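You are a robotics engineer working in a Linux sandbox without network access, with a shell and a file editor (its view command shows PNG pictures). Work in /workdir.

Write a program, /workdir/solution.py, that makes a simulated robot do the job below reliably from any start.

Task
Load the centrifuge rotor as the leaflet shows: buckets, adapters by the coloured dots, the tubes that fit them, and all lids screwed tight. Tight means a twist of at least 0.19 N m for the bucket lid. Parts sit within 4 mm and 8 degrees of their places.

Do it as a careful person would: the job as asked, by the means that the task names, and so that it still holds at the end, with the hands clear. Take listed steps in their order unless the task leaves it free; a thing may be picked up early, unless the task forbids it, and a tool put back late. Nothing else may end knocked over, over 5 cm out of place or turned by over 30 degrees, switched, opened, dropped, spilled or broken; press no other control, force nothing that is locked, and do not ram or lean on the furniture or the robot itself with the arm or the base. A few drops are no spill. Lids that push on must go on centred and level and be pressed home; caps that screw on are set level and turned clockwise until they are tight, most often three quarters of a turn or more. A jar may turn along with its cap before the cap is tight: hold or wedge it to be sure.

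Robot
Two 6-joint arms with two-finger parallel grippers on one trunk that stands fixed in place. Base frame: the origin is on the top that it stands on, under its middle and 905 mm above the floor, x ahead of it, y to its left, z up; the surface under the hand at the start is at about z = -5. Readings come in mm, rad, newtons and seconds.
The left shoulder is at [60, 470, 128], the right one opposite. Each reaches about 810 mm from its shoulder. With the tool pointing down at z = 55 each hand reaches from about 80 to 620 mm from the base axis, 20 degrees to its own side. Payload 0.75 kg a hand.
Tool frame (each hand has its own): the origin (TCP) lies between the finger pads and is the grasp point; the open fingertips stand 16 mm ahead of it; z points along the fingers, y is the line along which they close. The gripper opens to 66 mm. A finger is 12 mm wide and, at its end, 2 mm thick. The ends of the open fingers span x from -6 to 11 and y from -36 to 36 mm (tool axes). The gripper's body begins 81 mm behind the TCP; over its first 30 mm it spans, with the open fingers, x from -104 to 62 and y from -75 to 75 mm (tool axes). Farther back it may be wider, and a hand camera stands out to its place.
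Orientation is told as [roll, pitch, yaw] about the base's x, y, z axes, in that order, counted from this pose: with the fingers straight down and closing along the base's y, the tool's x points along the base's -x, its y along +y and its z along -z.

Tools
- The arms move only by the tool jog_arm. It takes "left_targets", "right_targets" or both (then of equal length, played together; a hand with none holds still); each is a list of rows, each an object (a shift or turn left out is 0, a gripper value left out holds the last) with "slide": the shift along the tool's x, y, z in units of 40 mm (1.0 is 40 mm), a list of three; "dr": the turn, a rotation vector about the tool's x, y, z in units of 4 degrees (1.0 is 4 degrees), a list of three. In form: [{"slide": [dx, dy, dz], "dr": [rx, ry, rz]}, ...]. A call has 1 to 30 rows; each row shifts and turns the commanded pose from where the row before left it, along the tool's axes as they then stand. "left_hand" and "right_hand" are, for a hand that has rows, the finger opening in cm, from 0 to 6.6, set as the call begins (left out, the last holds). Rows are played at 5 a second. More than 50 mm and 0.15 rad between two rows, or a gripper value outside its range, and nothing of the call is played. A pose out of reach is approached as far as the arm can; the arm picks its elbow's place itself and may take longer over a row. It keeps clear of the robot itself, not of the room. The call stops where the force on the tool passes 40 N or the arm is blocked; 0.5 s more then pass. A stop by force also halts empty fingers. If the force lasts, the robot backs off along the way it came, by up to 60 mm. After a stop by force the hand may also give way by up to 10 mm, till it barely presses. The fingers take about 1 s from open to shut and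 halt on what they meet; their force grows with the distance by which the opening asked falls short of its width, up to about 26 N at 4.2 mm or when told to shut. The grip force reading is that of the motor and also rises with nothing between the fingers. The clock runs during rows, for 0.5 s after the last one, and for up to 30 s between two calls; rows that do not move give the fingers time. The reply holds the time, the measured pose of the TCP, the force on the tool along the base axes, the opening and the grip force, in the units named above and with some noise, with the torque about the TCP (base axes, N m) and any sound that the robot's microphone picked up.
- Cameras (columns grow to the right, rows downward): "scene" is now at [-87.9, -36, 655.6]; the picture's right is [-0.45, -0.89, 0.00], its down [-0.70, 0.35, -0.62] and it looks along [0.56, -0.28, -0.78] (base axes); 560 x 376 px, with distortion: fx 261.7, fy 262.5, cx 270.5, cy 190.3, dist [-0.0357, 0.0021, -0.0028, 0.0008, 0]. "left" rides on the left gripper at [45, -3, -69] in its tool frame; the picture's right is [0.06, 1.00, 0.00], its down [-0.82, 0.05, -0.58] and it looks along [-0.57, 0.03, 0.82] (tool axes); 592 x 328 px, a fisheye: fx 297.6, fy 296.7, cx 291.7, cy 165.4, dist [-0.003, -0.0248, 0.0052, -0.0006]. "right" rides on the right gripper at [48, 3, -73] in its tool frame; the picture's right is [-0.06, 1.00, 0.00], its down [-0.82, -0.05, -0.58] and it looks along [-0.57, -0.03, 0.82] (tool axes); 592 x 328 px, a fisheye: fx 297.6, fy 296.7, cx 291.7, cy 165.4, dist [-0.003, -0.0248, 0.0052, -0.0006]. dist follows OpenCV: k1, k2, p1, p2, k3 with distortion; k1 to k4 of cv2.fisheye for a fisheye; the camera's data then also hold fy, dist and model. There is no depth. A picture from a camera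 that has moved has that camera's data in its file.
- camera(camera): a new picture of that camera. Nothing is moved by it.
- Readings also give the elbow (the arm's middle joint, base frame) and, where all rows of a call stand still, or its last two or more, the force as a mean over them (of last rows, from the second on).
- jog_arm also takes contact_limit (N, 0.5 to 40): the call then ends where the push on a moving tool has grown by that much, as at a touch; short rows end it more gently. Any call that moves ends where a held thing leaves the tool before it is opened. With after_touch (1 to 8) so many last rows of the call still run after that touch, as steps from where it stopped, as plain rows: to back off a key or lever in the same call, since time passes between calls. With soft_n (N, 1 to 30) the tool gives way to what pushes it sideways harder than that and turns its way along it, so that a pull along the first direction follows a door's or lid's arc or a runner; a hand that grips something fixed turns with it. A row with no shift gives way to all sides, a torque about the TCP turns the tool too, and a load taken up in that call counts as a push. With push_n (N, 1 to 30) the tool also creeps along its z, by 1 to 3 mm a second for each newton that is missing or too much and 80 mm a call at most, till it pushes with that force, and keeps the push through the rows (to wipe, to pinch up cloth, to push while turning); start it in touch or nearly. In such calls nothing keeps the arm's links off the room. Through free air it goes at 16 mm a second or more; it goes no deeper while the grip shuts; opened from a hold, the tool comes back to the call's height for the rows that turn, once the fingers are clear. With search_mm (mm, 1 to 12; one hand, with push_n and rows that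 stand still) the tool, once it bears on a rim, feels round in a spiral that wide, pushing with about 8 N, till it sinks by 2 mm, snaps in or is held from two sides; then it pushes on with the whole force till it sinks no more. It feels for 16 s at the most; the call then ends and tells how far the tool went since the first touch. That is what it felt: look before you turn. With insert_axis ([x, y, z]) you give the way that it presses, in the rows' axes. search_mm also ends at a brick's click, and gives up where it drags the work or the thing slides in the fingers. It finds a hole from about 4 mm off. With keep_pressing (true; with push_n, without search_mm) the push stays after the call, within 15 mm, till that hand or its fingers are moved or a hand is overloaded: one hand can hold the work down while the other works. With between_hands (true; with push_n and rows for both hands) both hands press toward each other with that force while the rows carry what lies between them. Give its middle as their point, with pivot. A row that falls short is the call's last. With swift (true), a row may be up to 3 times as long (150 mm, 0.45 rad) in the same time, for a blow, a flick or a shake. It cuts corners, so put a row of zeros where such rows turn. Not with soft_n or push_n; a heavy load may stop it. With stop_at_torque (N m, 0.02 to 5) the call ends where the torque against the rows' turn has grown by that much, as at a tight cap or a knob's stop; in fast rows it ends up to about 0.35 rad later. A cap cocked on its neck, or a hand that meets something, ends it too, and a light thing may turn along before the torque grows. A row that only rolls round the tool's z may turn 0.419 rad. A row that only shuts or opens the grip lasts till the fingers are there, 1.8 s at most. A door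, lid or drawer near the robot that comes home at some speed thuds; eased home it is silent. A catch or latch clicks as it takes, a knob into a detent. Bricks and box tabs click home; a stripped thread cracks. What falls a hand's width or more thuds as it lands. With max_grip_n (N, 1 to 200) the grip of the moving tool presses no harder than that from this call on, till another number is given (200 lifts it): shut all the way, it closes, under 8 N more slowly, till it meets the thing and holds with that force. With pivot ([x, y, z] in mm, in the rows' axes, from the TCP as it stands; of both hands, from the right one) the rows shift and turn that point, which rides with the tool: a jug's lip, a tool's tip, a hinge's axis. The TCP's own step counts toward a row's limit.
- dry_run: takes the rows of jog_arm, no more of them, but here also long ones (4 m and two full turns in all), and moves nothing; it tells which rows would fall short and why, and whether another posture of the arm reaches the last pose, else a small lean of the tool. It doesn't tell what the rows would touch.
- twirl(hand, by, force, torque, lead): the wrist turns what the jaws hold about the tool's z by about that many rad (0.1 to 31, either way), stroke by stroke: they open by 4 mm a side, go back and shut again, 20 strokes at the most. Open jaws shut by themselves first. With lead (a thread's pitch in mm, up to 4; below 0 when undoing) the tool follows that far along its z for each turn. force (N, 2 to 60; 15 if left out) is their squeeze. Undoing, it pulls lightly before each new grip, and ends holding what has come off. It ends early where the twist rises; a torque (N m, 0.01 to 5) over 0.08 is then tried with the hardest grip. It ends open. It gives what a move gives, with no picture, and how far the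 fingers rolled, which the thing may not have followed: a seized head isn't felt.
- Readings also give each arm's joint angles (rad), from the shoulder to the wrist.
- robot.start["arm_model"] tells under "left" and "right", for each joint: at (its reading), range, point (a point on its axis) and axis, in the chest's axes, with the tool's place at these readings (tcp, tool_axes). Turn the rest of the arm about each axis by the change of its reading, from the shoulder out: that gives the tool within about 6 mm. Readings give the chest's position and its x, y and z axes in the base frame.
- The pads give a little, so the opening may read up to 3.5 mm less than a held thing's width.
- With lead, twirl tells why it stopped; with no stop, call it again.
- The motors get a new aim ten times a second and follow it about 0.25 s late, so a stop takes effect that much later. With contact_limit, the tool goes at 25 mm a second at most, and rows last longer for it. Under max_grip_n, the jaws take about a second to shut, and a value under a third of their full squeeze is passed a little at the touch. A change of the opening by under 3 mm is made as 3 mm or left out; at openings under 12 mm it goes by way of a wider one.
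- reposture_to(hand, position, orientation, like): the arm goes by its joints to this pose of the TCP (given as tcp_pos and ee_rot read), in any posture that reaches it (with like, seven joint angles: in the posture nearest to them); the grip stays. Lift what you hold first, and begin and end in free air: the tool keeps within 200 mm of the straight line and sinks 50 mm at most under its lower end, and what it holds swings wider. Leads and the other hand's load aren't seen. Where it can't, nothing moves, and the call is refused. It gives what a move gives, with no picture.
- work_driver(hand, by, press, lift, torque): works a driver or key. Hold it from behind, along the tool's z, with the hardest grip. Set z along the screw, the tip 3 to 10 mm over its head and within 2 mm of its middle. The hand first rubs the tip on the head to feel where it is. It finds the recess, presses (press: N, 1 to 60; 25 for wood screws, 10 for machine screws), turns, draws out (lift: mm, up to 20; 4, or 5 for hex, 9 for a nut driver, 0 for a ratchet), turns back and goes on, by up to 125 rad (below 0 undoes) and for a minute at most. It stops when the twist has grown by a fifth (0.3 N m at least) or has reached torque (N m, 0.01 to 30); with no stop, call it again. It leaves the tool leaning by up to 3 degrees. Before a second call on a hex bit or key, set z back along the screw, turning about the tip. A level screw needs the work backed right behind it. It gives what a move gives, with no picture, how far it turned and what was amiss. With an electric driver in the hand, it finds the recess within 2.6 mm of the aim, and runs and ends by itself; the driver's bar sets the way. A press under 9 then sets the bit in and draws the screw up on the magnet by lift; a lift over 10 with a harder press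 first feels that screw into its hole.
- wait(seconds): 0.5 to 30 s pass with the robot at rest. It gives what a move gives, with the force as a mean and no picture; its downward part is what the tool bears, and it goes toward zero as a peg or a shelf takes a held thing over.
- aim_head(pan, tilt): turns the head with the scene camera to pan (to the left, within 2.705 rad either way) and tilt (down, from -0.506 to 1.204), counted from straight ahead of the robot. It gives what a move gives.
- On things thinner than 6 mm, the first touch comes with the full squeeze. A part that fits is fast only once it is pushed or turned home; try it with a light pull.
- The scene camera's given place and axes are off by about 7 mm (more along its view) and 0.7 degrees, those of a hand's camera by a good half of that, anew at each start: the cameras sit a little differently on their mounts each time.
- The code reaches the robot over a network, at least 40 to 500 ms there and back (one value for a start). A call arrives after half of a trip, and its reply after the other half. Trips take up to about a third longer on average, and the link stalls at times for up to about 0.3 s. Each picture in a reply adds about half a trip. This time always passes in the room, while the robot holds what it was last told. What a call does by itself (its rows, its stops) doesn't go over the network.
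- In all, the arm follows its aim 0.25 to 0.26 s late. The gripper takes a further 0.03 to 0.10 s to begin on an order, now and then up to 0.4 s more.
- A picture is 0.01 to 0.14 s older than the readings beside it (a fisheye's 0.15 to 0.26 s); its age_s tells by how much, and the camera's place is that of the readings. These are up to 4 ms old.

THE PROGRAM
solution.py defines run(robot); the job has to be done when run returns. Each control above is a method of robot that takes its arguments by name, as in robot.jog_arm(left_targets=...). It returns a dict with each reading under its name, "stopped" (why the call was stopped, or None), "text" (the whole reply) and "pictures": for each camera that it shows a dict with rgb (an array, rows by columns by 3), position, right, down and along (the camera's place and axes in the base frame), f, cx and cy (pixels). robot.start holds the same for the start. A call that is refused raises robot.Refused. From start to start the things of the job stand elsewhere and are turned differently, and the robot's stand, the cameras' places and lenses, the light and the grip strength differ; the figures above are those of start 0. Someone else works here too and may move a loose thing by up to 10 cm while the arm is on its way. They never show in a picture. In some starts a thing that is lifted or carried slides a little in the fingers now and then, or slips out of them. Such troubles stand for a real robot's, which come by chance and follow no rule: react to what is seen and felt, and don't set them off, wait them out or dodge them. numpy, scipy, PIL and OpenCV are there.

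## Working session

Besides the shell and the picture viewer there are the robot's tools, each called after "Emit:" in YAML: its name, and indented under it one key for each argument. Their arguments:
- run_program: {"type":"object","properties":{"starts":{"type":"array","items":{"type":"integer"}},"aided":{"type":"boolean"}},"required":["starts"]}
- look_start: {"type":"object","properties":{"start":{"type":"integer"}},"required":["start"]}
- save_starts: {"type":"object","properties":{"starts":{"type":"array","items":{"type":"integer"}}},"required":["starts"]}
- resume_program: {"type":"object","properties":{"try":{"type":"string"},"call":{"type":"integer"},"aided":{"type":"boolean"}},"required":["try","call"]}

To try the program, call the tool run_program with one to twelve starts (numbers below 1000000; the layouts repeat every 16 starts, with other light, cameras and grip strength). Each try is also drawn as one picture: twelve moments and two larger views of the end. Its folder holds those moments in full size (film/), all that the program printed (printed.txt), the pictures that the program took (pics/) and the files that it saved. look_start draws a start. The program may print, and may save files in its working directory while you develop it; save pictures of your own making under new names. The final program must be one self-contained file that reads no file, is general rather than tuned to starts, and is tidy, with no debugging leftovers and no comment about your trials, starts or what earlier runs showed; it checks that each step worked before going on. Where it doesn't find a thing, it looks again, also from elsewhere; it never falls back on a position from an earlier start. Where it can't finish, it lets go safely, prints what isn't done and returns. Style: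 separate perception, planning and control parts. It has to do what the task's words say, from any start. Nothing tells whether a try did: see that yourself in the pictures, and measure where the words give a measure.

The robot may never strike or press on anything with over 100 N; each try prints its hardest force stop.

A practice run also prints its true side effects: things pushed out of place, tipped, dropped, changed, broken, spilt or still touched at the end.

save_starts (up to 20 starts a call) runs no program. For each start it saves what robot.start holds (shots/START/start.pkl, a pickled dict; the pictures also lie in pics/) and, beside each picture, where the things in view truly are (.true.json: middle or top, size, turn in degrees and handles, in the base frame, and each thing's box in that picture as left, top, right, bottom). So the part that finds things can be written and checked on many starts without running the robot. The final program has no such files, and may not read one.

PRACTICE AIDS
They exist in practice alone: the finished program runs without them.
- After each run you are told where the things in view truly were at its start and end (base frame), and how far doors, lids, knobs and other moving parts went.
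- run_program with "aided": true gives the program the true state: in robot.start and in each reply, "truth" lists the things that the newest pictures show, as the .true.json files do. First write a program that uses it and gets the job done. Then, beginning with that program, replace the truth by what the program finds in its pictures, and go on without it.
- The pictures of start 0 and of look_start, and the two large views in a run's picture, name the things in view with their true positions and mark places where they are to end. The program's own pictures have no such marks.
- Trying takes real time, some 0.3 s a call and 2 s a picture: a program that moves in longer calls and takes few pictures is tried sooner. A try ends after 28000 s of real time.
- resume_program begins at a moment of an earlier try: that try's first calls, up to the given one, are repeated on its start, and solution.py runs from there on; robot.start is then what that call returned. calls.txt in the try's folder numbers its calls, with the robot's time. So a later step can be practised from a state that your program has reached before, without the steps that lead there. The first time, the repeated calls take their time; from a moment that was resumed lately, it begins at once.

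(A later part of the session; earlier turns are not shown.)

```bash
cd /workdir && cat src/f_job.py
```

```text
# ======================================================================================
# The job
# ======================================================================================

# The hand's swing, tilt and lean for each picture of the calibration.
CALIBRATION_STANCES = ((0, 0, 0), (0.5, 0.4, 0.2), (1.5, -0.2, -0.2), (2.5, 0.1, 0.1), (1.2, 0.25, 0.3),
                       (0, -0.35, 0), (-1.2, 0.25, -0.3), (-2.5, 0.1, -0.1), (-1.5, -0.2, 0.2), (-0.4, 0.5, -0.2))
TIGHT_TORQUE = 0.36     # N m as read: the 0.19 that is asked for, the wrist's friction and a margin
LEAST_TURN, MOST_TURN = 1.5 * np.pi, 6 * np.pi      # between which a lid that is on its thread gets tight
MOST_SWING = 0.1
MOST_STEPS = 90
SIDESTEPS = (shift(y=1.5), shift(y=-1.5), shift(x=1.5), shift(x=-1.5))


class Loader:
    """Does the steps of the leaflet in their order and checks each."""

    def __init__(self, robot):
        self.link = Link(robot)
        self.arms = {side: Arm(self.link, side) for side in SHOULDERS}
        self.head = HeadRig()
        rigs = {side: arm.rig for side, arm in self.arms.items()}
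        self.world = World([self.head, *rigs.values()])
        self.planner = Planner(self.world, rigs)
        self.active = None
        self.slots = []

    @property
    def rotor(self):
        return self.world.things[0]

    # ---- getting about

    def travel(self, arm, goal, opening=None):
        """Take the hand and its load to the goal, over all that is in between."""
        points = hand_points(arm.opening if arm.load else FULL_OPENING)
        if arm.load:
            points = np.vstack([points, apply(inverse(arm.tool) @ arm.load.pose, part_points(arm.load))])
        route = self.planner.route(arm.side, arm.tool, goal, points, [arm.load])
        if not route:
            via = self.planner.resting_pose(arm.side, -0.6, 270)
            legs = [self.planner.route(arm.side, *ends, points, [arm.load]) for ends in ((arm.tool, via), (via, goal))]
            if not all(legs):
                raise Setback(f"there is no free way for the {arm.side} arm")
            route = legs[0] + legs[1]
        arm.follow(route, **({f"{arm.side}_hand": opening / 10} if opening else {}))

    def park(self, arm):
        self.travel(arm, self.planner.resting_pose(arm.side, -0.3, 295))
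        self.travel(arm, self.planner.resting_pose(arm.side, 0.7, 295))

    def activate(self, side):
        """Make this the arm that works, with the other out of its way."""
        arm = self.arms.get(side)
        if self.active and self.active is not arm:
            self.park(self.active)
        self.active = arm
        return arm

    # ---- looking

    def head_view(self, pan, tilt):
        self.link.call("aim_head", pan=float(pan), tilt=float(tilt))
        return self.scene_view()

    def scene_view(self):
        picture = self.link.picture("scene")
        view = View(picture, self.head, given_pose(picture))
        if self.active:
            view.blank(self.active.rig.body(self.active.joints))
        return view

    def survey(self):
        """Find the rotor and all parts with the scene camera."""
        pan, _ = self.link.readings["head pan, tilt"]
        for turn, tilt in ((0, 1.0), (-0.35, 0.9), (0.35, 0.9), (0, 0.75)):
            view = self.head_view(pan + turn, tilt)
            for kind, count in WANTED.items():
                missing = count - len(self.world.of_kind(kind))
                if missing and (kind == "rotor" or self.world.things):
                    spots = (spots_around(np.array([335, 0]), 185, 520, 8) if kind == "rotor"
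                             else spots_around(self.rotor.middle, 220, 460, 4))
                    for pose in self.world.search(view, kind, spots)[:missing]:
                        self.world.loosen_resting(self.world.add(kind, pose), 20)
            self.world.observe(view)
            if len(self.world.things) == sum(WANTED.values()):
                break
        if len(self.world.things) < sum(WANTED.values()) / 2:
            raise Unfinished("the tray with the rotor is not found")
        for thing in self.world.things[1:]:
            self.world.widen([thing], [4, 4, 0, 0, 0, 0.15])
        self.planner.map_tray()
        for kind, count in WANTED.items():
            for _ in range(count - len(self.world.of_kind(kind))):
                self.world.add(kind, self.rotor.pose).lose()
        self.slots = [Slot(self.rotor, quarter) for quarter in range(4)]

    def calibrate(self, arm):
        """Look at the things from many sides to learn where the arm and its camera truly are."""
        rotor, *parts = self.world.things
        parts.sort(key=lambda part: (part.kind == "lid", abs(norm(part.middle - arm.rig.shoulder) - 380)))
        targets = [rotor.middle + UP * 50] + [part.middle for part in parts]
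        good = 0
        self.travel(arm, self.planner.resting_pose(arm.side, -0.3, 295))
        for stance in CALIBRATION_STANCES:
            tool = self.planner.viewpoint(arm.side, targets, *stance)
            if tool is not None:
                self.travel(arm, tool)
                good += max(self.world.observe(arm.view()).values(), default=0) > 0.7
        arm.calibrated = good >= 5

    def employ(self, side):
        """Make this the arm that works, with a fresh try at its calibration if that failed before."""
        arm = self.activate(side)
        if not arm.calibrated:
            self.calibrate(arm)
        if not arm.calibrated:
            raise Setback(f"the {arm.side} camera does not see the things where they should be")
        return arm

    def look_at(self, target, swing=0.0):
        """Bring a hand's camera over the target; gives that arm, or None if it is out of reach."""
        for side in sorted(self.arms, key=lambda side: norm(SHOULDERS[side] - target)):
            tool = self.planner.viewpoint(side, [target], swing)
            if tool is not None:
                arm = self.employ(side)
                self.travel(arm, tool, FULL_OPENING)
                return arm
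        return None

    def locate(self, arm, part, doubt):
        """Look closely at a loose part; tells whether it is where it is thought to be."""
        view, before = arm.view(), part.pose
        self.world.loosen_resting(part, doubt)
        match = self.world.observe(view, [part]).get(part, 0)
        turns = look_alikes(part.kind, part.pose) @ inverse(part.pose)
        if part.astray and not part.lost and self.world.reconsider(view, [part], turns):
            self.world.loosen_resting(part, 2)
            match = self.world.observe(view, [part]).get(part, 0)
        if part.kind == "bucket" and match > 0.4:
            self.world.aim_pins(view, part)
            self.world.loosen_resting(part, 1)
            match = self.world.observe(view).get(part, 0)
        if match < 0.5:
            part.pose = before
            part.lose()
        elif slant(part.pose) < 0.2 and part.pose[2, 3] < 12:
            part.home = rested(part.kind, part.pose)
        return not part.lost

    def inspect_load(self, arm, pins=False):
        """See how the part sits in the fingers; tells whether it is seen there."""
        part = arm.load
        if not arm.has_hold_of(part):
            raise Setback(f"the {part.kind} is not in the fingers")
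        view, pinch = arm.view(), arm.pinch
        slips = [shift(z=-slide) @ pinch @ make_pose(rot_y(angle)) @ inverse(pinch)
                 for angle, slide in grid(np.radians(np.arange(-60, 61, 3)), (-3, 0, 3, 6, 10, 15))]
        self.world.reconsider(view, [part], slips)
        self.world.loosen(part, [0.7, 1, 2, 0.012, 0.012, 0.02], arm.pinch)
        seen = self.world.observe(view, [part]).get(part, 0) > World.MATCH
        if seen and pins:
            self.world.aim_pins(view, part)
        return seen

    def inspect_slot(self, arm, slot):
        """See how the parts in a slot sit; tells how well the uppermost matches the picture."""
        view, top = arm.view(), slot.parts[-1]
        self.world.widen(self.loaded(), np.array([0.1, 0.1, 0, 0, 0, 0.001]) * (10 if top.kind == "lid" else 1))
        self.world.reconsider(view, slot.parts, [slot.swung(angle) for angle in np.radians(np.arange(-40, 41, 2))])
        self.world.widen(slot.parts, [0.6, 0.8, 0.3, 0.004, 0.012, 0.01], slot.pins)
        return self.world.observe(view, [top]).get(top, 0)

    # ---- finding things again

    def find_rotor(self):
        """Follow the rotor, with all that is in it, to where it has been moved."""
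        self.activate(None)
        rotor, loaded = self.rotor, self.loaded()
        poses = self.world.search(self.scene_view(), "rotor", spots_around(rotor.middle, 160, 160, 8))
        if not poses:
            raise Unfinished("the rotor is not found again")
        pose = poses[0] @ spin(np.pi * (poses[0][:3, 0] @ rotor.pose[:3, 0] < 0))
        self.world.move(loaded, pose @ inverse(rotor.pose))
        rotor.misses = 0
        for swing in (1.0, -1.0):
            arm = self.look_at(rotor.middle + UP * 50, swing)
            if arm:
                self.world.widen(loaded, [5, 5, 0, 0, 0, 0.05])
                self.world.observe(arm.view(), [rotor])

    def find_in_slot(self, part, slot):
        """Tells whether a part that was lost over the slot has fallen in, wholly or part of the way."""
        for swing in (0.0, 1.2, -1.2):
            arm = self.look_at(apply(slot.frame, UP * 100), swing)
            if arm:
                place, part.misses, part.sunk = slot.seat(part.kind), 0, 0
                part.pose = place @ spin(bearing((inverse(place) @ part.pose)[:, 0]))
                lifts = [shift(z=height) for height in np.arange(0, HANDLING[part.kind].mouth + 3, 3)]
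                self.world.reconsider(arm.view(), [part], lifts)
                if self.locate(arm, part, 2):
                    if part.kind != "lid" and norm(offset(part.pose, place)[:3]) < 5:
                        self.seat(part, slot)
                    return True
        return False

    def confirm(self, part):
        """Look at a part from each of its ends; tells whether it is truly there."""
        looks, beyond = 0, (10 if part.is_tube else 75) * part.pose[:3, 2] * (1 - UP)
        for end in (1, -1):
            arm = self.look_at(part.middle + end * beyond, 0.5 * end)
            if arm and not self.locate(arm, part, 4):
                return False
            looks += bool(arm)
        if not looks:
            part.lose()
        return not part.lost

    def find_on_bench(self, part):
        """Search with the scene camera, then look closely wherever the part may be; tells whether it is found."""
        self.activate(None)
        last, part.sunk = np.r_[part.middle[:2], 40], Thing(part.kind).sunk
        spots = self.planner.bench_spots(last, 450, 5)
        sightings = self.world.search(self.scene_view(), part.kind, spots, WAYS_TO_REST)
        targets = [np.r_[apply(pose, UP * np.mean(part.shape.coloured))[:2], 40] for pose in sightings[:3]]
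        for target in targets + [last] + self.planner.lookouts(last):
            arm, spots = self.look_at(target), self.planner.bench_spots(target, 170, 4)
            if arm is None:
                continue
            for pose in self.world.search(arm.view(), part.kind, spots, WAYS_TO_REST)[:2]:
                part.pose, part.misses = pose, 0
                if self.confirm(part):
                    return True
        return False

    def find_again(self, part):
        """Seek a lost part, first in the slot that it was last over, then all about."""
        for slot in self.slots:
            if part in slot.parts:
                self.unseat(slot)
            if slot.wanted == part.kind and norm(offset(part.pose, slot.frame)[:2]) < 20:
                if self.find_in_slot(part, slot):
                    return
        if not self.find_on_bench(part):
            raise Unfinished(f"a {part.kind} is not found")

    # ---- handling

    def take(self, arm, move):
        """Grip the part and lift it; tells False if it stands otherwise than the move was planned for."""
        part, handling = move.part, HANDLING[move.part.kind]
        held, planned = grasp(part.kind, move.take, move.tilt), part.pose
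        self.travel(arm, part.pose @ held @ shift(z=-HOVER), opening_round(part.kind, part.pose))
        if not self.locate(arm, part, 7):
            return False
        moved = offset(part.pose, planned)
        if norm(moved[:3]) > 20 or norm(moved[3:]) > 0.35:
            return False
        arm.straight(part.pose @ held @ shift(z=-handling.depth - 17), 7)
        if not self.locate(arm, part, 2):
            raise Setback(f"the {part.kind} is not where it was")
        if not arm.settle(part.pose @ held, 1.8, 2.0):
            raise Setback(f"the fingers do not get round the {part.kind}")
        arm.hold(part)
        arm.straight(shift(z=50 if part.is_tube else 25) @ arm.tool, 7)
        part.sunk, lifted = 0, part.top
        if not self.inspect_load(arm, pins=part.kind == "bucket"):
            raise Setback(f"the {part.kind} is not seen in the fingers")
        if abs(move.tilt) < 0.65 and lifted[2] - part.top[2] > handling.depth:
            raise Setback(f"the {part.kind} has slid to the fingertips")
        return True

    def tool_for(self, arm, move, height):
        """The tool's pose that has its load at this height above the move's place."""
        held = inverse(arm.load.pose) @ arm.tool
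        heading = move.take if move.slot and arm.load.kind == "bucket" else bearing(held[:, 1]) - np.pi / 2
        return shift(z=height) @ move.place @ spin(move.put - heading) @ held

    def lower(self, arm, move, height):
        """Lower the load to this height above its place; tells whether it got there unhindered."""
        arm.descend(self.tool_for(arm, move, height))
        short = offset(arm.load.pose, move.place)[2] - max(height, 0)
        if height < 0:
            return short < (3.2 if move.slot and move.part.kind == "lid" else 5)
        return short < (1.5 if arm.pressing else 4)

    def line_up(self, arm, move, high, low):
        """Come down from the one height to the other till the load hangs right above its place."""
        for tolerance in (0.9, 1.2, 1.6, 2.2):
            arm.straight(self.tool_for(arm, move, (high + low) / 2))
            if self.inspect_load(arm):
                if move.slot and self.rotor.misses:
                    raise Setback("the rotor is not seen where it was")
                arm.straight(self.tool_for(arm, move, low))
                if norm(offset(arm.load.pose, move.place)[:2]) < tolerance:
                    return
            arm.straight(self.tool_for(arm, move, high), 7)
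        raise Setback(f"the {arm.load.kind} does not come over its place")

    def let_go(self, arm):
        arm.release(opening_round(arm.load.kind, arm.load.pose))
        arm.back_off(45)

    def set_down(self, arm, move):
        """Leave the load on the tray, or a tube in its hole of the rack."""
        part, racked = move.part, move.part.is_tube and slant(move.spot) < 0.5
        self.travel(arm, self.tool_for(arm, move, 22 + RACK_TOP * racked))
        if racked:
            self.line_up(arm, move, RACK_TOP + 22, RACK_TOP)
            if not all(self.lower(arm, move, height) for height in (28, 18, 8)):
                raise Setback("the tube does not go into the rack")
        else:
            self.inspect_load(arm)
            self.lower(arm, move, 8)
        self.lower(arm, move, -1)
        part.pose, part.sunk = rested(part.kind, part.pose), Thing(part.kind).sunk
        part.astray |= slant(move.spot) > 0.5
        self.let_go(arm)
        if self.locate(arm, part, 3) and slant(part.pose) < 0.2:
            part.pose, part.astray = rested(part.kind, part.pose), False

    def loaded(self):
        """The rotor and all that is in it."""
        return [self.rotor] + [part for slot in self.slots for part in slot.parts]

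    def seat(self, part, slot):
        """Take the part as sitting in the slot, with the play that it has there."""
        place = slot.seat(part.kind)
        part.pose = place @ spin(bearing((inverse(place) @ part.pose)[:, 0]))
        part.seated, part.astray, part.sunk = True, False, HANDLING[part.kind].mouth * (part.kind != "lid")
        self.world.loosen(part, [0.8, 0.8, 0.3, 0.008, 0.008, 0.02], shift(*part.middle))
        if part not in slot.parts:
            slot.parts.append(part)

    def unseat(self, slot):
        """Take the slot's top part as loose again."""
        part, slot.turned, slot.tight = slot.parts.pop(), 0.0, False
        part.seated, part.astray = False, True

    def leave(self, arm, slot):
        """Let go of the part in the slot, and see that it stays there; of a lid, the next grip tells that."""
        part = arm.load
        self.seat(part, slot)
        self.let_go(arm)
        if self.inspect_slot(arm, slot) < 0.5 and part.kind != "lid":
            part.lose()

    def insert(self, arm, move):
        """Put the load into its slot; a lid also gets its first stroke."""
        part, mouth = move.part, HANDLING[move.part.kind].mouth
        if part.kind == "lid":
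            heights = (-1, -3)
            self.travel(arm, self.tool_for(arm, move, 68))
            self.inspect_load(arm)
            if not self.lower(arm, move, 45) or not self.lower(arm, move, mouth + 22):
                raise Setback("the lid does not pass over the tube")
        else:
            heights = (mouth - 5, mouth - 15, mouth / 2 - 8, 8, -1.5)
            self.travel(arm, self.tool_for(arm, move, mouth + 22))
        for move.tweak in (shift(),) + (spin(0.14), spin(-0.14)) * (part.kind == "bucket") + SIDESTEPS:
            self.line_up(arm, move, mouth + 22, mouth + 3)
            if all(self.lower(arm, move, height) for height in heights):
                break
            arm.straight(self.tool_for(arm, move, mouth + 22), 7)
        else:
            raise Setback(f"the {part.kind} does not go in")
        if part.kind == "lid":
            part.seated = True
            move.slot.parts.append(part)
            self.screw(arm, move.slot, press=2.5)
        self.leave(arm, move.slot)

    def screw(self, arm, slot, press):
        """Turn the gripped lid clockwise for one stroke, or till it is tight."""
        lid = arm.load
        path = self.planner.helix(arm.side, lid, shift(z=-press) @ arm.tool, TURN_STEP)
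        done, wary = 0, 0
        while done < len(path) - 3 and not slot.tight and arm.has_hold_of(lid):
            if wary or arm.twist > TIGHT_TORQUE / 2:
                done, wary = done + 1, max(wary - 1, 0)
                arm.creep(path[done - 1], path[done])
                slot.tight = arm.twist > TIGHT_TORQUE
            else:
                wary = 10 * bool(arm.attempt(path[done + 3:done + 80:3], touching=True, stop_at_torque=0.2))
                done = max(np.argmin([abs(arm.rig.joints(pose)[5] - arm.joints[5]) for pose in path]), done + 1)
        if slot.tight and slot.turned + done * TURN_STEP < LEAST_TURN:
            # A lid that binds so soon sits cocked.
            slot.tight = False
            arm.attempt(path[done::-3], touching=True)
        else:
            slot.turned += done * TURN_STEP

    def grip_in_slot(self, slot, plan):
        """Grip the slot's top part with the arm and the grasp that the plan gives."""
        part = slot.parts[-1]
        found = plan(slot, sorted(self.arms, key=lambda side: self.arms[side] is not self.active))
        if found is None:
            raise Unfinished(f"a {part.kind} in the rotor is out of reach")
        arm, held = self.employ(found[0]), found[1]
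        self.travel(arm, eased(arm.rig, part.pose @ held @ shift(z=-45)), HANDLING[part.kind].opening)
        self.inspect_slot(arm, slot)
        if self.rotor.misses:
            raise Setback("the rotor is not seen where it was")
        arm.straight(eased(arm.rig, part.pose @ held @ shift(z=-25)))
        if not arm.settle(part.pose @ held, 2.0, 3.0):
            raise Setback(f"the fingers do not get round the {part.kind}")
        arm.hold(part)
        return arm

    def tighten(self, slot):
        """Turn the slot's lid on by a stroke; one that finds no thread is to be put on anew."""
        arm = self.grip_in_slot(slot, self.planner.stroke)
        self.screw(arm, slot, press=1.0)
        self.leave(arm, slot)
        if slot.turned > MOST_TURN and not slot.tight:
            self.unseat(slot)

    def straighten(self, slot):
        """Swing the slot's bucket back upright."""
        arm = self.grip_in_slot(slot, self.planner.handle)
        motion = slot.swung(-slot.swing)
        arm.follow([slot.swung(-share * slot.swing) @ arm.tool for share in np.linspace(0.2, 1, 5)], touching=True)
        self.world.move(slot.parts[:-1], motion)
        self.leave(arm, slot)

    # ---- the order of work

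    def next_move(self):
        """The next move of the leaflet's present step; a part astray and the hardest slot come first."""
        level = min(len(slot.parts) for slot in self.slots)
        slots = [slot for slot in self.slots if len(slot.parts) == level]
        loose = [part for part in self.world.things if not part.seated]
        side_costs = {side: 0.12 * (arm is not self.active) + 0.2 * (not arm.calibrated)
                      for side, arm in self.arms.items()}
        for parts in ([part for part in loose if part.astray], loose):
            moves = [move for slot in slots if (move := self.planner.best_move(slot, parts, side_costs))]
            if moves:
                return max(moves, key=lambda move: move.cost)
        raise Unfinished("no part for the next step can be brought to the rotor")

    def carry_out(self, move):
        """Do the move; it counts as a failure unless it comes to its end."""
        arm = self.employ(move.side)
        self.planner.failures.append(move)
        if self.take(arm, move):
            (self.insert if move.slot else self.set_down)(arm, move)
            self.planner.failures.pop()

    def advance(self):
        """Do the one thing that is due next."""
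        self.world.observe(self.scene_view())
        lost = [thing for thing in self.world.things if thing.lost]
        swung = [slot for slot in self.slots if abs(slot.swing) > MOST_SWING]
        slack = [slot for slot in self.slots if not slot.wanted and not slot.tight]
        if self.rotor.lost:
            self.find_rotor()
        elif lost:
            self.find_again(lost[0])
        elif swung:
            self.straighten(swung[0])
        elif slack:
            self.tighten(slack[0])
        else:
            self.carry_out(self.next_move())

    def recover(self):
        """After a setback, empty the hand safely and draw it clear."""
        arm = self.active
        part = arm and arm.load
        if part and not part.seated and not arm.has_hold_of(part):
            part.lose()
            arm.release(arm.opening)
            arm.back_off(45)
        elif part and not part.seated:
            move = self.planner.way_back(arm.side, part, arm.tool)
            if move is None:
                raise Unfinished(f"there is no place to leave the {part.kind}")
            self.set_down(arm, move)
        elif part:
            self.let_go(arm)
        elif arm:
            with suppress(Setback):
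                arm.back_off(30)

    def prepare(self):
        """Clear the scene camera's view, find the things and calibrate both arms."""
        for arm in self.arms.values():
            self.park(arm)
        self.survey()
        for side in sorted(SHOULDERS, key=lambda side: -norm(SHOULDERS[side] - self.rotor.middle)):
            with suppress(Setback):
                self.calibrate(self.activate(side))

    def left_to_do(self):
        """What is still amiss, in words."""
        amiss = [] if self.slots else ["the rotor is not loaded"]
        for slot in self.slots:
            if slot.wanted:
                amiss.append(f"place {slot.quarter + 1} lacks its " + ", ".join(slot.kinds[len(slot.parts):]))
            elif not slot.tight:
                amiss.append(f"the lid of place {slot.quarter + 1} is not tight")
            elif abs(slot.swing) > MOST_SWING:
                amiss.append(f"the bucket of place {slot.quarter + 1} hangs askew")
        return amiss

    def load(self):
        """Go on step by step till all is done, recovering from setbacks."""
        troubles = 0
        for _ in range(MOST_STEPS):
            try:
                if troubles:
                    self.recover()
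                if not self.left_to_do():
                    return
                self.advance()
                troubles = 0
            except Setback:
                troubles += 1
                if troubles > 7:
                    raise
        raise Unfinished("too many steps have gone wrong")

    def withdraw(self):
        """Leave what is still held on whatever is below it, and take the hands away."""
        arm = self.active
        if arm and arm.load:
            with suppress(Setback, Unfinished):
                self.recover()
        with suppress(Setback):
            if arm and arm.load:
                lowest = apply(arm.load.pose, part_points(arm.load))[:, 2].min()
                arm.attempt(between(arm.rig, arm.tool, shift(z=-lowest) @ arm.tool, 4), contact_limit=25)
                self.let_go(arm)
            self.activate(None)


def run(robot):
    loader = Loader(robot)
    try:
        loader.prepare()
        loader.load()
    except (Setback, Unfinished) as trouble:
        print(f"Not done, because {trouble}:", "; ".join(loader.left_to_do()))
    else:
        print("The rotor is loaded and all four lids are tight.")
    finally:
        loader.withdraw()
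```

```bash
cd /workdir && sed -n 560,700p runs/024_start85/trace.txt | cut -c1-260
```

```text
 396        slot yellow adapter [ 0.9  1.3 15.8] est-true [-3.1 -0.4 -3. ] tilt 0.5/0 yaw -51
 396        slot slim tube [ 0.4  1.6 21.7] est-true [-2.5 -0.4 -2.7] tilt 0.4/0 yaw -37
 396  > advance t=831 wall 894
 397    obs 137 ro 0.88 bl 0.01 ye 0.53 ye 0.79 wi 0.70 sl 0.86 bu 0.15 bu 0.12 li 0.87 li 0.75 li 0.78 li 0.85 sag []
 397    > take right lid tilt 15 cost 1.11 slot 1
 398      go r 15 [221.   96.4 103.2] err [ 0.2  0.5 -2.4] [-0.3  0.2 -0.3] q6 3 F [1.2 2.6 5.2] Tz 0.03 w 66.0
 399      obs 138 ro 0.95 li 0.74 li* 0.57 li 0.80 li 0.70 sag [-0.1  0.1  0.1]
 399          lid moved [-0.4 -0.3  0. ] [-0. -0.  0.] at [225.2 111.3  -0.5] est-true [-1.8  0.3 -3.9] tilt 0.1/0 yaw -86
 400      go r 3 [221.8  99.5  82.6] err [-0.2 -1.2 -2.7] [-0.1  0.1 -0. ] q6 3 F [-0.5 -0.7  3.8] Tz 0.03 w 66.0
 401      obs 139 ro 0.95 li 0.76 li* 0.57 li 0.70 li 0.62 sag [ 0.   0.2 -0.1]
 401          lid moved [-0.2 -0.   0. ] [ 0. -0.  0.] at [225.  111.3  -0.4] est-true [-1.9  0.3 -3.8] tilt 0.1/0 yaw -86
 402      go r 7 [226.4 109.4  52.1] err [ 2.   0.3 -0.3] [ 0.1 -0.4  0.1] q6 3 F [ -3.9 -18.8  -0.1] Tz 0.01 w 66.0
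 403      go r 1 [224.  109.9  51.8] err [-0.4  0.8 -0.7] [ 0.1 -0.1  0. ] q6 3 F [ 2.4 10.5  1.9] Tz 0.10 w 66.0
 405      go r 4 [223.1 109.1  77.7] err [-0.  -0.8  1. ] [ 0.1 -0.1  0. ] q6 3 F [-0.6  1.2 -7.3] Tz -0.02 w 55.8 foot 25.5 est-true [-2.3 -0.1 -3.9] tilt 0.1/0 yaw -86
 406      obs 140 li 0.73 li* 0.68 li 0.63 li 0.64 sag [0. 0. 0.]
 406          lid moved [ 0.  -0.1  0.5] [ 0.1 -0.3  0.1] at [223.8 110.8  26.1] est-true [-2.4 -0.2 -3.3] tilt 0.4/0 yaw -86
 406    > insert
 407      go r 15 [373.8  -2.4 203.4] err [ 1.4 -0.5 -2.2] [-0.1  0.  -0.1] q6 -38 F [4.5 6.1 5.8] Tz -0.02 w 55.8 foot 151.6 est-true [-2.5  0.4 -2.8] tilt 0.1/0 yaw -65
 408      obs 141 wi 0.93 li 0.99 li* 0.59 li 0.95 sag [-0.  -0.   0.2]
 408          lid moved [-0.1 -0.   0.3] [-0.4  0.1 -0.1] at [373.4  -0.7 151.9] est-true [-2.5  0.5 -2.5] tilt 0.5/0 yaw -65
 409      go r 5 [372.   -2.  184.1] err [-0.2  0.3  1.6] [0.1 0.1 0.2] q6 -39 F [14.9 20.8  5.6] Tz -0.04 w 55.8 foot 132.4 est-true [-2.2  0.2 -3. ] tilt 0.1/1 yaw -64
 410      go r 5 [373.1  -2.3 166.6] err [ 0.8 -0.   2.7] [ 0.1 -0.2 -0.1] q6 -40 F [14.  19.   3.9] Tz -0.02 w 55.8 foot 115.0 est-true [-2.  -0.1 -2.4] tilt 0.3/1 yaw -65
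 410      > line_up
 411        go r 3 [372.5  -1.9 156.7] err [0.3 0.4 2.3] [ 0.1 -0.1  0.3] q6 -41 F [14.8 19.3  3.2] Tz 0.01 w 55.8 foot 105.1 est-true [-2.7  0.3 -3.3] tilt 0.2/1 yaw -65
 412        obs 142 bl 0.80 wi 0.90 bu 0.33 li 0.93 li* 0.52 li 0.78 li 0.77 sag [-0.2 -0.   0.1]
 412            lid moved [-0.1  0.1 -0.1] [-0.1  0.1 -0.2] at [372.3   0.4 105. ] est-true [-2.7  0.4 -3.4] tilt 0.1/1 yaw -65
 413        go r 3 [371.7  -2.7 143.7] err [-0.5 -0.3 -1.3] [ 0.  -0.  -0.1] q6 -41 F [13.8 19.2  2.5] Tz -0.03 w 55.8 foot 92.0 est-true [-2.4 -0.4 -3.4] tilt 0.0/0 yaw -65
 414      go r 2 [371.6  -1.3 137.4] err [-0.6  1.1  0.8] [ 0.4  0.1 -0.1] q6 -41 F [ 4.   7.1 10.7] Tz -0.00 w 55.8 foot 85.6 est-true [-2.5  0.2 -2.8] tilt 0.4/0 yaw -65
 415      go r 1 [371.6  -1.3 137.4] err [-0.6  1.1  2.8] [0.4 0.1 0. ] q6 -41 F [ 0.3 -1.2  5.9] Tz -0.02 w 55.8 foot 85.6 est-true [-2.5  0.2 -2.8] tilt 0.4/0 yaw -65
 415      > screw
 416        go r 26 [369.8   0.5 136.4] err [ 0.5 -1.4  2.5] [0.1 0.1 0. ] q6 80 F [-10.8 -23.2  -1.8] Tz 0.14 w 55.8 foot 84.7 est-true [-1.9 -0.3 -3.7] tilt 0.3/0 yaw -176
 417        go r 3 [369.4   1.2 136.3] err [-0.1 -1.1  2.4] [0.  0.  0.1] q6 91 F [-11.2 -22.8  -2.5] Tz 0.12 w 55.8 foot 84.5 est-true [-2.5 -1.1 -2.9] tilt 0.3/0 yaw 171
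 417        turned 125 False
 419      go r 6 [357.6   6.6 182.6] err [-0.7 -1.5  3.1] [-0.   0.2  0.1] q6 92 F [ 0.2 -0.3 -5.6] Tz 0.07 w 65.7
 419      > inspect_slot
 420        obs 143 ro 1.00 ye 0.87 wi 0.96 sl 0.93 bu 0.24 li* 0.59 sag [ 0.  -0.   0.2]
 420            lid moved [-0.9  0.7 -0. ] [-0.2 -0.3  0.1] at [371.3   0.6  84.7] est-true [-2.9 -0.3 -2.7] tilt 0.4/0 yaw 171
 420        slot bucket [ 0.3  0.9 12. ] est-true [-2.4 -0.5 -2.7] tilt 0.3/0 yaw 1
 420        slot yellow adapter [ 0.7  0.6 15.9] est-true [-2.4  0.  -2.8] tilt 0.5/0 yaw -83
 420        slot slim tube [ 1.2  0.8 21.8] est-true [-2.   1.1 -2.6] tilt 0.3/0 yaw -53
 420        slot lid [ 0.   0.9 84.4] est-true [-2.9 -0.3 -2.7] tilt 0.4/0 yaw 171
 420  > advance t=887 wall 972
 421    obs 144 ro 0.85 bl 0.06 ye 0.61 wi 0.77 sl 0.42 bu 0.16 bu 0.14 bu 0.11 li 0.87 li 0.37 li 0.76 li 0.86 sag []
 421    > tighten
 422      go r 28 [374.5  -1.9 174.2] err [ 1.3 -0.5 -0.7] [0.  0.2 0.2] q6 -78 F [15.8 22.5  7.5] Tz 0.02 w 65.7
 422      > inspect_slot
 423        obs 145 ro 0.96 ye 0.67 sl 0.71 li 0.84 li* 0.57 li 0.82 li 0.85 sag [ 0.1 -0.  -0. ]
 423            lid moved [ 0.5 -0.3 -0.1] [0.4 0.4 0. ] at [371.9   0.2  84.7] est-true [-2.  -0.9 -2.7] tilt 0.2/0 yaw 171
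 423        slot bucket [ 0.4  0.5 11.9] est-true [-1.8 -0.8 -2.7] tilt 0.6/0 yaw 1
 423        slot yellow adapter [ 0.8  0.2 15.8] est-true [-1.8 -0.4 -2.8] tilt 0.3/0 yaw -83
 423        slot slim tube [ 1.3  0.3 21.8] est-true [-1.3  0.7 -2.6] tilt 0.5/0 yaw -53
 423        slot lid [ 0.2  0.2 84.3] est-true [-2.  -0.9 -2.7] tilt 0.2/0 yaw 171
 424      go r 4 [373.4  -0.5 148.9] err [-0.   1.  -5.9] [-0.6  0.6 -0. ] q6 -77 F [-0.5  0.5  2.6] Tz -0.04 w 65.7
 425      go r 4 [373.1  -1.1 125.3] err [ 0.8 -0.7 -4.6] [-0.4 -0.1  0.1] q6 -78 F [0.2 0.8 3.1] Tz 0.04 w 65.7
 426      go r 1 [372.    0.7 131.9] err [-0.4  1.1  2. ] [ 0.3 -0.1  0.2] q6 -77 F [-6.2 -9.6 -2.8] Tz -0.01 w 65.7
 427      > screw
 428        go r 26 [371.5   0.5 128.6] err [-1.1  0.1  0.9] [-0.2 -0.1  0.6] q6 35 F [5.7 7.9 8.4] Tz 0.07 w 55.2 foot 83.7 est-true [-2.7 -0.6 -2.7] tilt 0.3/0 yaw 60
 429        go r 15 [371.2   1.1 128.2] err [-1.4  1.   1.1] [-0.2 -0.1  0.4] q6 100 F [-11.5 -18.6   0.3] Tz 0.10 w 55.2 foot 83.3 est-true [-3.   0.2 -3.1] tilt 0.3/0 yaw -5
 429        turned 301 False
 431      go r 6 [368.9   2.3 171.8] err [-0.6 -1.3  1.2] [-0.1  0.1  0.4] q6 100 F [ 7.7 14.3  0.9] Tz 0.03 w 66.0
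 431      > inspect_slot
 432        obs 146 ro 0.95 ye 0.73 wi 0.94 li* 0.57 sag [-0.   0.   0.1]
 432            lid moved [-0.7  0.3 -0.1] [ 0.2 -0.1  0.1] at [371.5   0.1  83.2] est-true [-2.6 -0.  -3.2] tilt 0.2/0 yaw -5
 432        slot bucket [ 0.4  0.8 11.9] est-true [-2.   0.3 -2.8] tilt 0.6/0 yaw 1
 432        slot yellow adapter [ 0.9  0.5 15.8] est-true [-1.9 -0.2 -2.9] tilt 0.5/0 yaw -83
 432        slot slim tube [ 1.3  0.7 21.8] est-true [-1.5  0.8 -2.6] tilt 0.6/0 yaw -53
 432        slot lid [-0.3  0.6 82.8] est-true [-2.6 -0.  -3.2] tilt 0.2/0 yaw -5
 432  > advance t=921 wall 1027
 433    obs 147 ro 0.84 bl 0.06 bl 0.16 ye 0.71 wi 0.76 wi 0.77 sl 0.43 bu 0.15 bu 0.13 bu 0.25 li 0.85 li 0.41 li 0.75 li 0.87 sag []
 433    > tighten
 435      go r 40 [371.3  -0.5 180.9] err [-0.1 -0.4  7.4] [ 0.6 -0.2  0. ] q6 -156 F [ 7.  12.7  3.4] Tz -0.00 w 66.0
 435      > inspect_slot
 436        obs 148 ro 0.90 ye 0.76 wi 0.89 sl 0.93 bu 0.18 bu 0.31 li* 0.53 li 0.85 li 0.82 sag [ 0.1 -0.  -0.1]
 436            lid moved [0.8 0.4 0.2] [-0.3  0.5 -0.2] at [372.4   0.5  83.4] est-true [-1.4  0.6 -3. ] tilt 0.4/0 yaw -5
 436        slot bucket [ 0.2  0.7 12. ] est-true [-1.3  0.5 -2.6] tilt 0.6/0 yaw 1
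 436        slot yellow adapter [ 0.7  0.4 15.9] est-true [-1.2  0.  -2.7] tilt 0.2/0 yaw -83
 436        slot slim tube [ 1.2  0.5 21.9] est-true [-0.6  1.2 -2.5] tilt 0.4/0 yaw -53
 436        slot lid [ 0.1  0.5 83. ] est-true [-1.4  0.6 -3. ] tilt 0.4/0 yaw -5
 437      go r 6 [372.8   0.3 143.7] err [-0.  -0.4 -9.9] [-0.6  0.5 -0.1] q6 -156 F [4.4 7.9 5.5] Tz -0.01 w 66.0
 438      go r 4 [373.    0.1 130.4] err [ 0.3 -0.6  1.8] [ 0.1 -0.1 -0. ] q6 -156 F [ -9.7 -14.5  -3.1] Tz -0.03 w 66.0
 439      > screw
 440        go r 26 [373.6  -0.8 144.9] err [ 0.6 -0.8 16.4] [ 1.  -0.8  0. ] q6 -44 F [2.  5.3 0.5] Tz 0.03 w 55.2 foot 97.9 est-true [-2.3 -1.  -2.5] tilt 1.6/1 yaw -115
 441        go r 26 [374.    0.2 129.6] err [ 1.5 -0.2  2.1] [-0.3 -0.2  0.2] q6 67 F [-11.5 -18.7  -5.3] Tz 0.07 w 55.2 foot 82.6 est-true [-2.5  0.  -3.8] tilt 0.7/5 yaw 135
 442        go r 23 [375.9   0.7 127.4] err [ 2.9 -0.   0.8] [ 0.4 -0.1  0.2] q6 166 F [11.9 18.  13.7] Tz 0.09 w 54.9 foot 80.5 est-true [-2.2  0.3 -4.9] tilt 0.0/2 yaw 37
 442        turned 623 False
 444      go r 6 [374.3  -0.2 176.6] err [-0.7  0.6  7. ] [ 1.  -0.6  0.6] q6 166 F [14.9 23.6  7.8] Tz 0.05 w 66.0
 444      > inspect_slot
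 445        NOTE reconsidered lid [2.3 2.  1.3] [-2.3  2.5 -0. ]
 445        obs 149 ro 0.93 bl 0.40 ye 0.78 wi 0.95 sl 0.91 bu 0.11 bu 0.39 li* 0.78 sag [ 0.   0.  -0.1]
 445            lid moved [-0.   0.3  0.1] [ 0.2 -0.1  0.3] at [375.3   2.6  82. ] est-true [-2.4 -0.3 -2.4] tilt 3.2/0 yaw 37
 445        slot bucket [-0.6  0.6 13.5] est-true [-5.7 -2.6 -1.3] tilt 3.6/0 yaw -82
 445        slot yellow adapter [ 0.1  0.3 17.3] est-true [-6.1 -0.7 -1.4] tilt 3.4/0 yaw 179
 445        slot slim tube [ 0.9  0.4 23.3] est-true [-3.8  0.1 -1.2] tilt 3.4/0 yaw -151
 445        slot lid [ 3.9 -0.8 81.7] est-true [-2.4 -0.3 -2.4] tilt 3.2/0 yaw 37
 445  > advance t=969 wall 1126
 446    obs 150 ro 0.85 bl 0.02 bl 0.12 ye 0.69 wi 0.73 wi 0.70 sl 0.47 bu 0.17 bu 0.17 bu 0.26 li 0.85 li 0.42 li 0.76 li 0.87 sag []
 446    > tighten
 448      go r 31 [380.2  -0.2 163.6] err [  1.3   0.4 -12.4] [-0.7  0.7  0.3] q6 -30 F [1.  3.3 1.2] Tz -0.03 w 66.0
 448      > inspect_slot
 449        obs 151 ro 1.00 wi 0.89 li 0.85 li* 0.69 li 0.85 sag [ 0.   0.1 -0.1]
 449            lid moved [ 0.6 -0.4  0.1] [ 2.1 -1.2 -0.1] at [376.    2.3  82.2] est-true [-2.4 -1.8 -2.2] tilt 1.2/0 yaw 37
 449        slot bucket [ 1.3  0.3 13.4] est-true [-4.8 -3.  -1.2] tilt 1.8/0 yaw -82
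 449        slot yellow adapter [ 1.8 -0.  17.3] est-true [-5.5 -1.4 -1.3] tilt 1.4/0 yaw 179
 449        slot slim tube [ 2.5  0.  23.3] est-true [-3.5 -1.1 -1.1] tilt 1.6/0 yaw -151
 449        slot lid [ 4.4 -1.1 81.8] est-true [-2.4 -1.8 -2.2] tilt 1.2/0 yaw 37
 450      go r 2 [376.5  -2.3 166. ] err [-0.8 -0.3  9.9] [ 0.7 -0.5  0.1] q6 -30 F [17.1 23.5  6.6] Tz 0.03 w 66.0
 451      go r 7 [376.9   0.9 132.2] err [-0.  -0.2  0.9] [ 0.  -0.2  0.1] q6 -31 F [3.  4.2 5.4] Tz -0.00 w 66.0
 452      > screw
 453        STOPPED row 18   the torque grew by the amount asked; the commande
 453        go r 26 [370.6   3.  132.1] err [-5.8  0.6  2. ] [-0.6  0.6 39.7] q6 45 F [ 5.8 10.5  5.7] Tz -0.10 w 54.2 foot 82.3 est-true [-9.8 -1.6 -2.2] tilt 0.7/0 yaw -24
 454        go r 1 [370.5   2.9 132.2] err [-5.9  1.   1.8] [-0.7  0.3  2.6] q6 45 F [-11.9 -18.9 -10.5] Tz 0.22 w 54.2 foot 82.3 est-true [-9.9 -1.7 -2.1] tilt 0.7/0 yaw -24
 455        go r 1 [370.1   2.8 132.4] err [-6.3  0.9  2. ] [-1.   0.5  3.2] q6 45 F [-12.2 -22.7 -10. ] Tz 0.43 w 54.2 foot 82.6 est-true [-10.4  -1.9  -1.8] tilt 0.7/0 yaw -24
 455        turned 699 True
 457      go r 6 [365.1   1.2 191.7] err [-0.5 -0.6 14.5] [ 1.  -1.   1.9] q6 44 F [-11.1 -19.6  -8.8] Tz -0.02 w 66.0
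 457      > inspect_slot
 458        NOTE reconsidered lid [ 1.8  2.6 -1.8] [-0.8  2.1 -0. ]
 458        obs 152 ro 0.99 bl 0.68 wi 0.90 bu 0.47 li 0.81 li* 0.64 sag [ 0.1 -0.   0.3]
 458            lid moved [ 0.3  0.3 -0. ] [ 0.4 -0.1 -0.2] at [377.5   4.1  79.7] est-true [-1.5  0.3 -4.8] tilt 2.0/0 yaw -23
 458        slot bucket [ 2.4  1.8 11.8] est-true [-5.  -0.6 -2.9] tilt 3.9/0 yaw -41
 458        slot yellow adapter [ 3.1  1.4 15.7] est-true [-4.3  0.1 -3. ] tilt 3.5/0 yaw 139
 458        slot slim tube [ 3.9  1.4 21.6] est-true [-2.7  0.6 -2.9] tilt 3.7/0 yaw 169
 458        slot lid [ 6.7 -1.3 79.3] est-true [-1.5  0.3 -4.8] tilt 2.0/0 yaw -23
 458  > advance t=998 wall 1175
 459    obs 153 ro 0.84 bl 0.06 bl 0.14 ye 0.62 wi 0.75 wi 0.79 sl 0.48 bu 0.14 bu 0.18 bu 0.26 li 0.85 li 0.46 li 0.75 li 0.87 sag []
 460    go r 23 [ 242.5 -415.5  295. ] err [ 1.  -1.6  0. ] [ 0.2 -0.2  0.4] q6 1 F [7.5 3.4 6.3] Tz 0.03 w 66.0
 461    go r 11 [ 206.7 -594.9  293.9] err [ 1.4 -2.5 -1.1] [ 0.   0.  -0.5] q6 2 F [-4.1  4.6 -6.9] Tz -0.08 w 66.0
 461    > take left lid tilt 0 cost 0.88 slot [212.0, 48.0, 1]
 462      go l 20 [344.7 310.4 107. ] err [-1.9 -0.6 -1. ] [ 0.2 -0.1 -0.1] q6 1 F [0.8 0.6 4.8] Tz 0.00 w 66.0
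 463      obs 154 li* 0.74 li 0.70 sag [-0.2  0.3 -0.1]
 463          lid moved [-0.7  0.1 -0. ] [ 0. -0. -0.] at [345.8 311.3  -0.2] est-true [-2.2  0.2 -3.6] tilt 0.1/0 yaw -86
 464      go l 3 [344.7 310.7  87.3] err [-1.1 -0.5  0.3] [-0.1  0.1 -0.2] q6 1 F [ 1.  -1.3  6.2] Tz -0.04 w 66.0
 465      obs 155 li* 0.77 li 0.80 sag [-0.1  0.2 -0.1]
 465          lid moved [ 0.   0.3 -0. ] [ 0. -0. -0.] at [345.8 311.5  -0.2] est-true [-2.2  0.5 -3.6] tilt 0.1/0 yaw -86
 466      go l 7 [345.6 312.3  52.8] err [-0.2  0.9 -0.2] [-0.   0.1 -0. ] q6 1 F [ 1.6 -2.4  6.2] Tz -0.00 w 66.0
 468      go l 4 [345.9 312.9  77.4] err [ 0.3  0.4 -0.1] [0.1 0.1 0.4] q6 1 F [ 0.8  1.5 -8.6] Tz -0.01 w 54.9 foot 24.6 est-true [-1.5  0.6 -3.8] tilt 0.2/0 yaw -86
 469      obs 156 li* 0.68 li 0.79 sag [ 0.   0.1 -0.1]
 469          lid moved [ 0.1 -0.  -0. ] [0.1 0.6 0. ] at [346.6 312.7  24.6] est-true [-1.   0.5 -3.8] tilt 0.8/0 yaw -86
 469    > set_down
 471      go l 24 [213.8  48.6  75.4] err [ 0.8 -0.   0.7] [-0.1 -0.1  0.3] q6 111 F [ 1.4 -3.1  4.5] Tz -0.01 w 54.9 foot 22.7 est-true [-1.4  1.3 -2.7] tilt 0.1/1 yaw 125
 472      obs 157 ro 0.96 li* 0.71 li 0.87 sag [-0.2 -0.2 -0.2]
 472          lid moved [-0.5 -0.5 -0.4] [-0.1  0.3  0. ] at [212.2  47.8  22.3] est-true [-1.7  0.8 -3.1] tilt 0.3/1 yaw 125
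```

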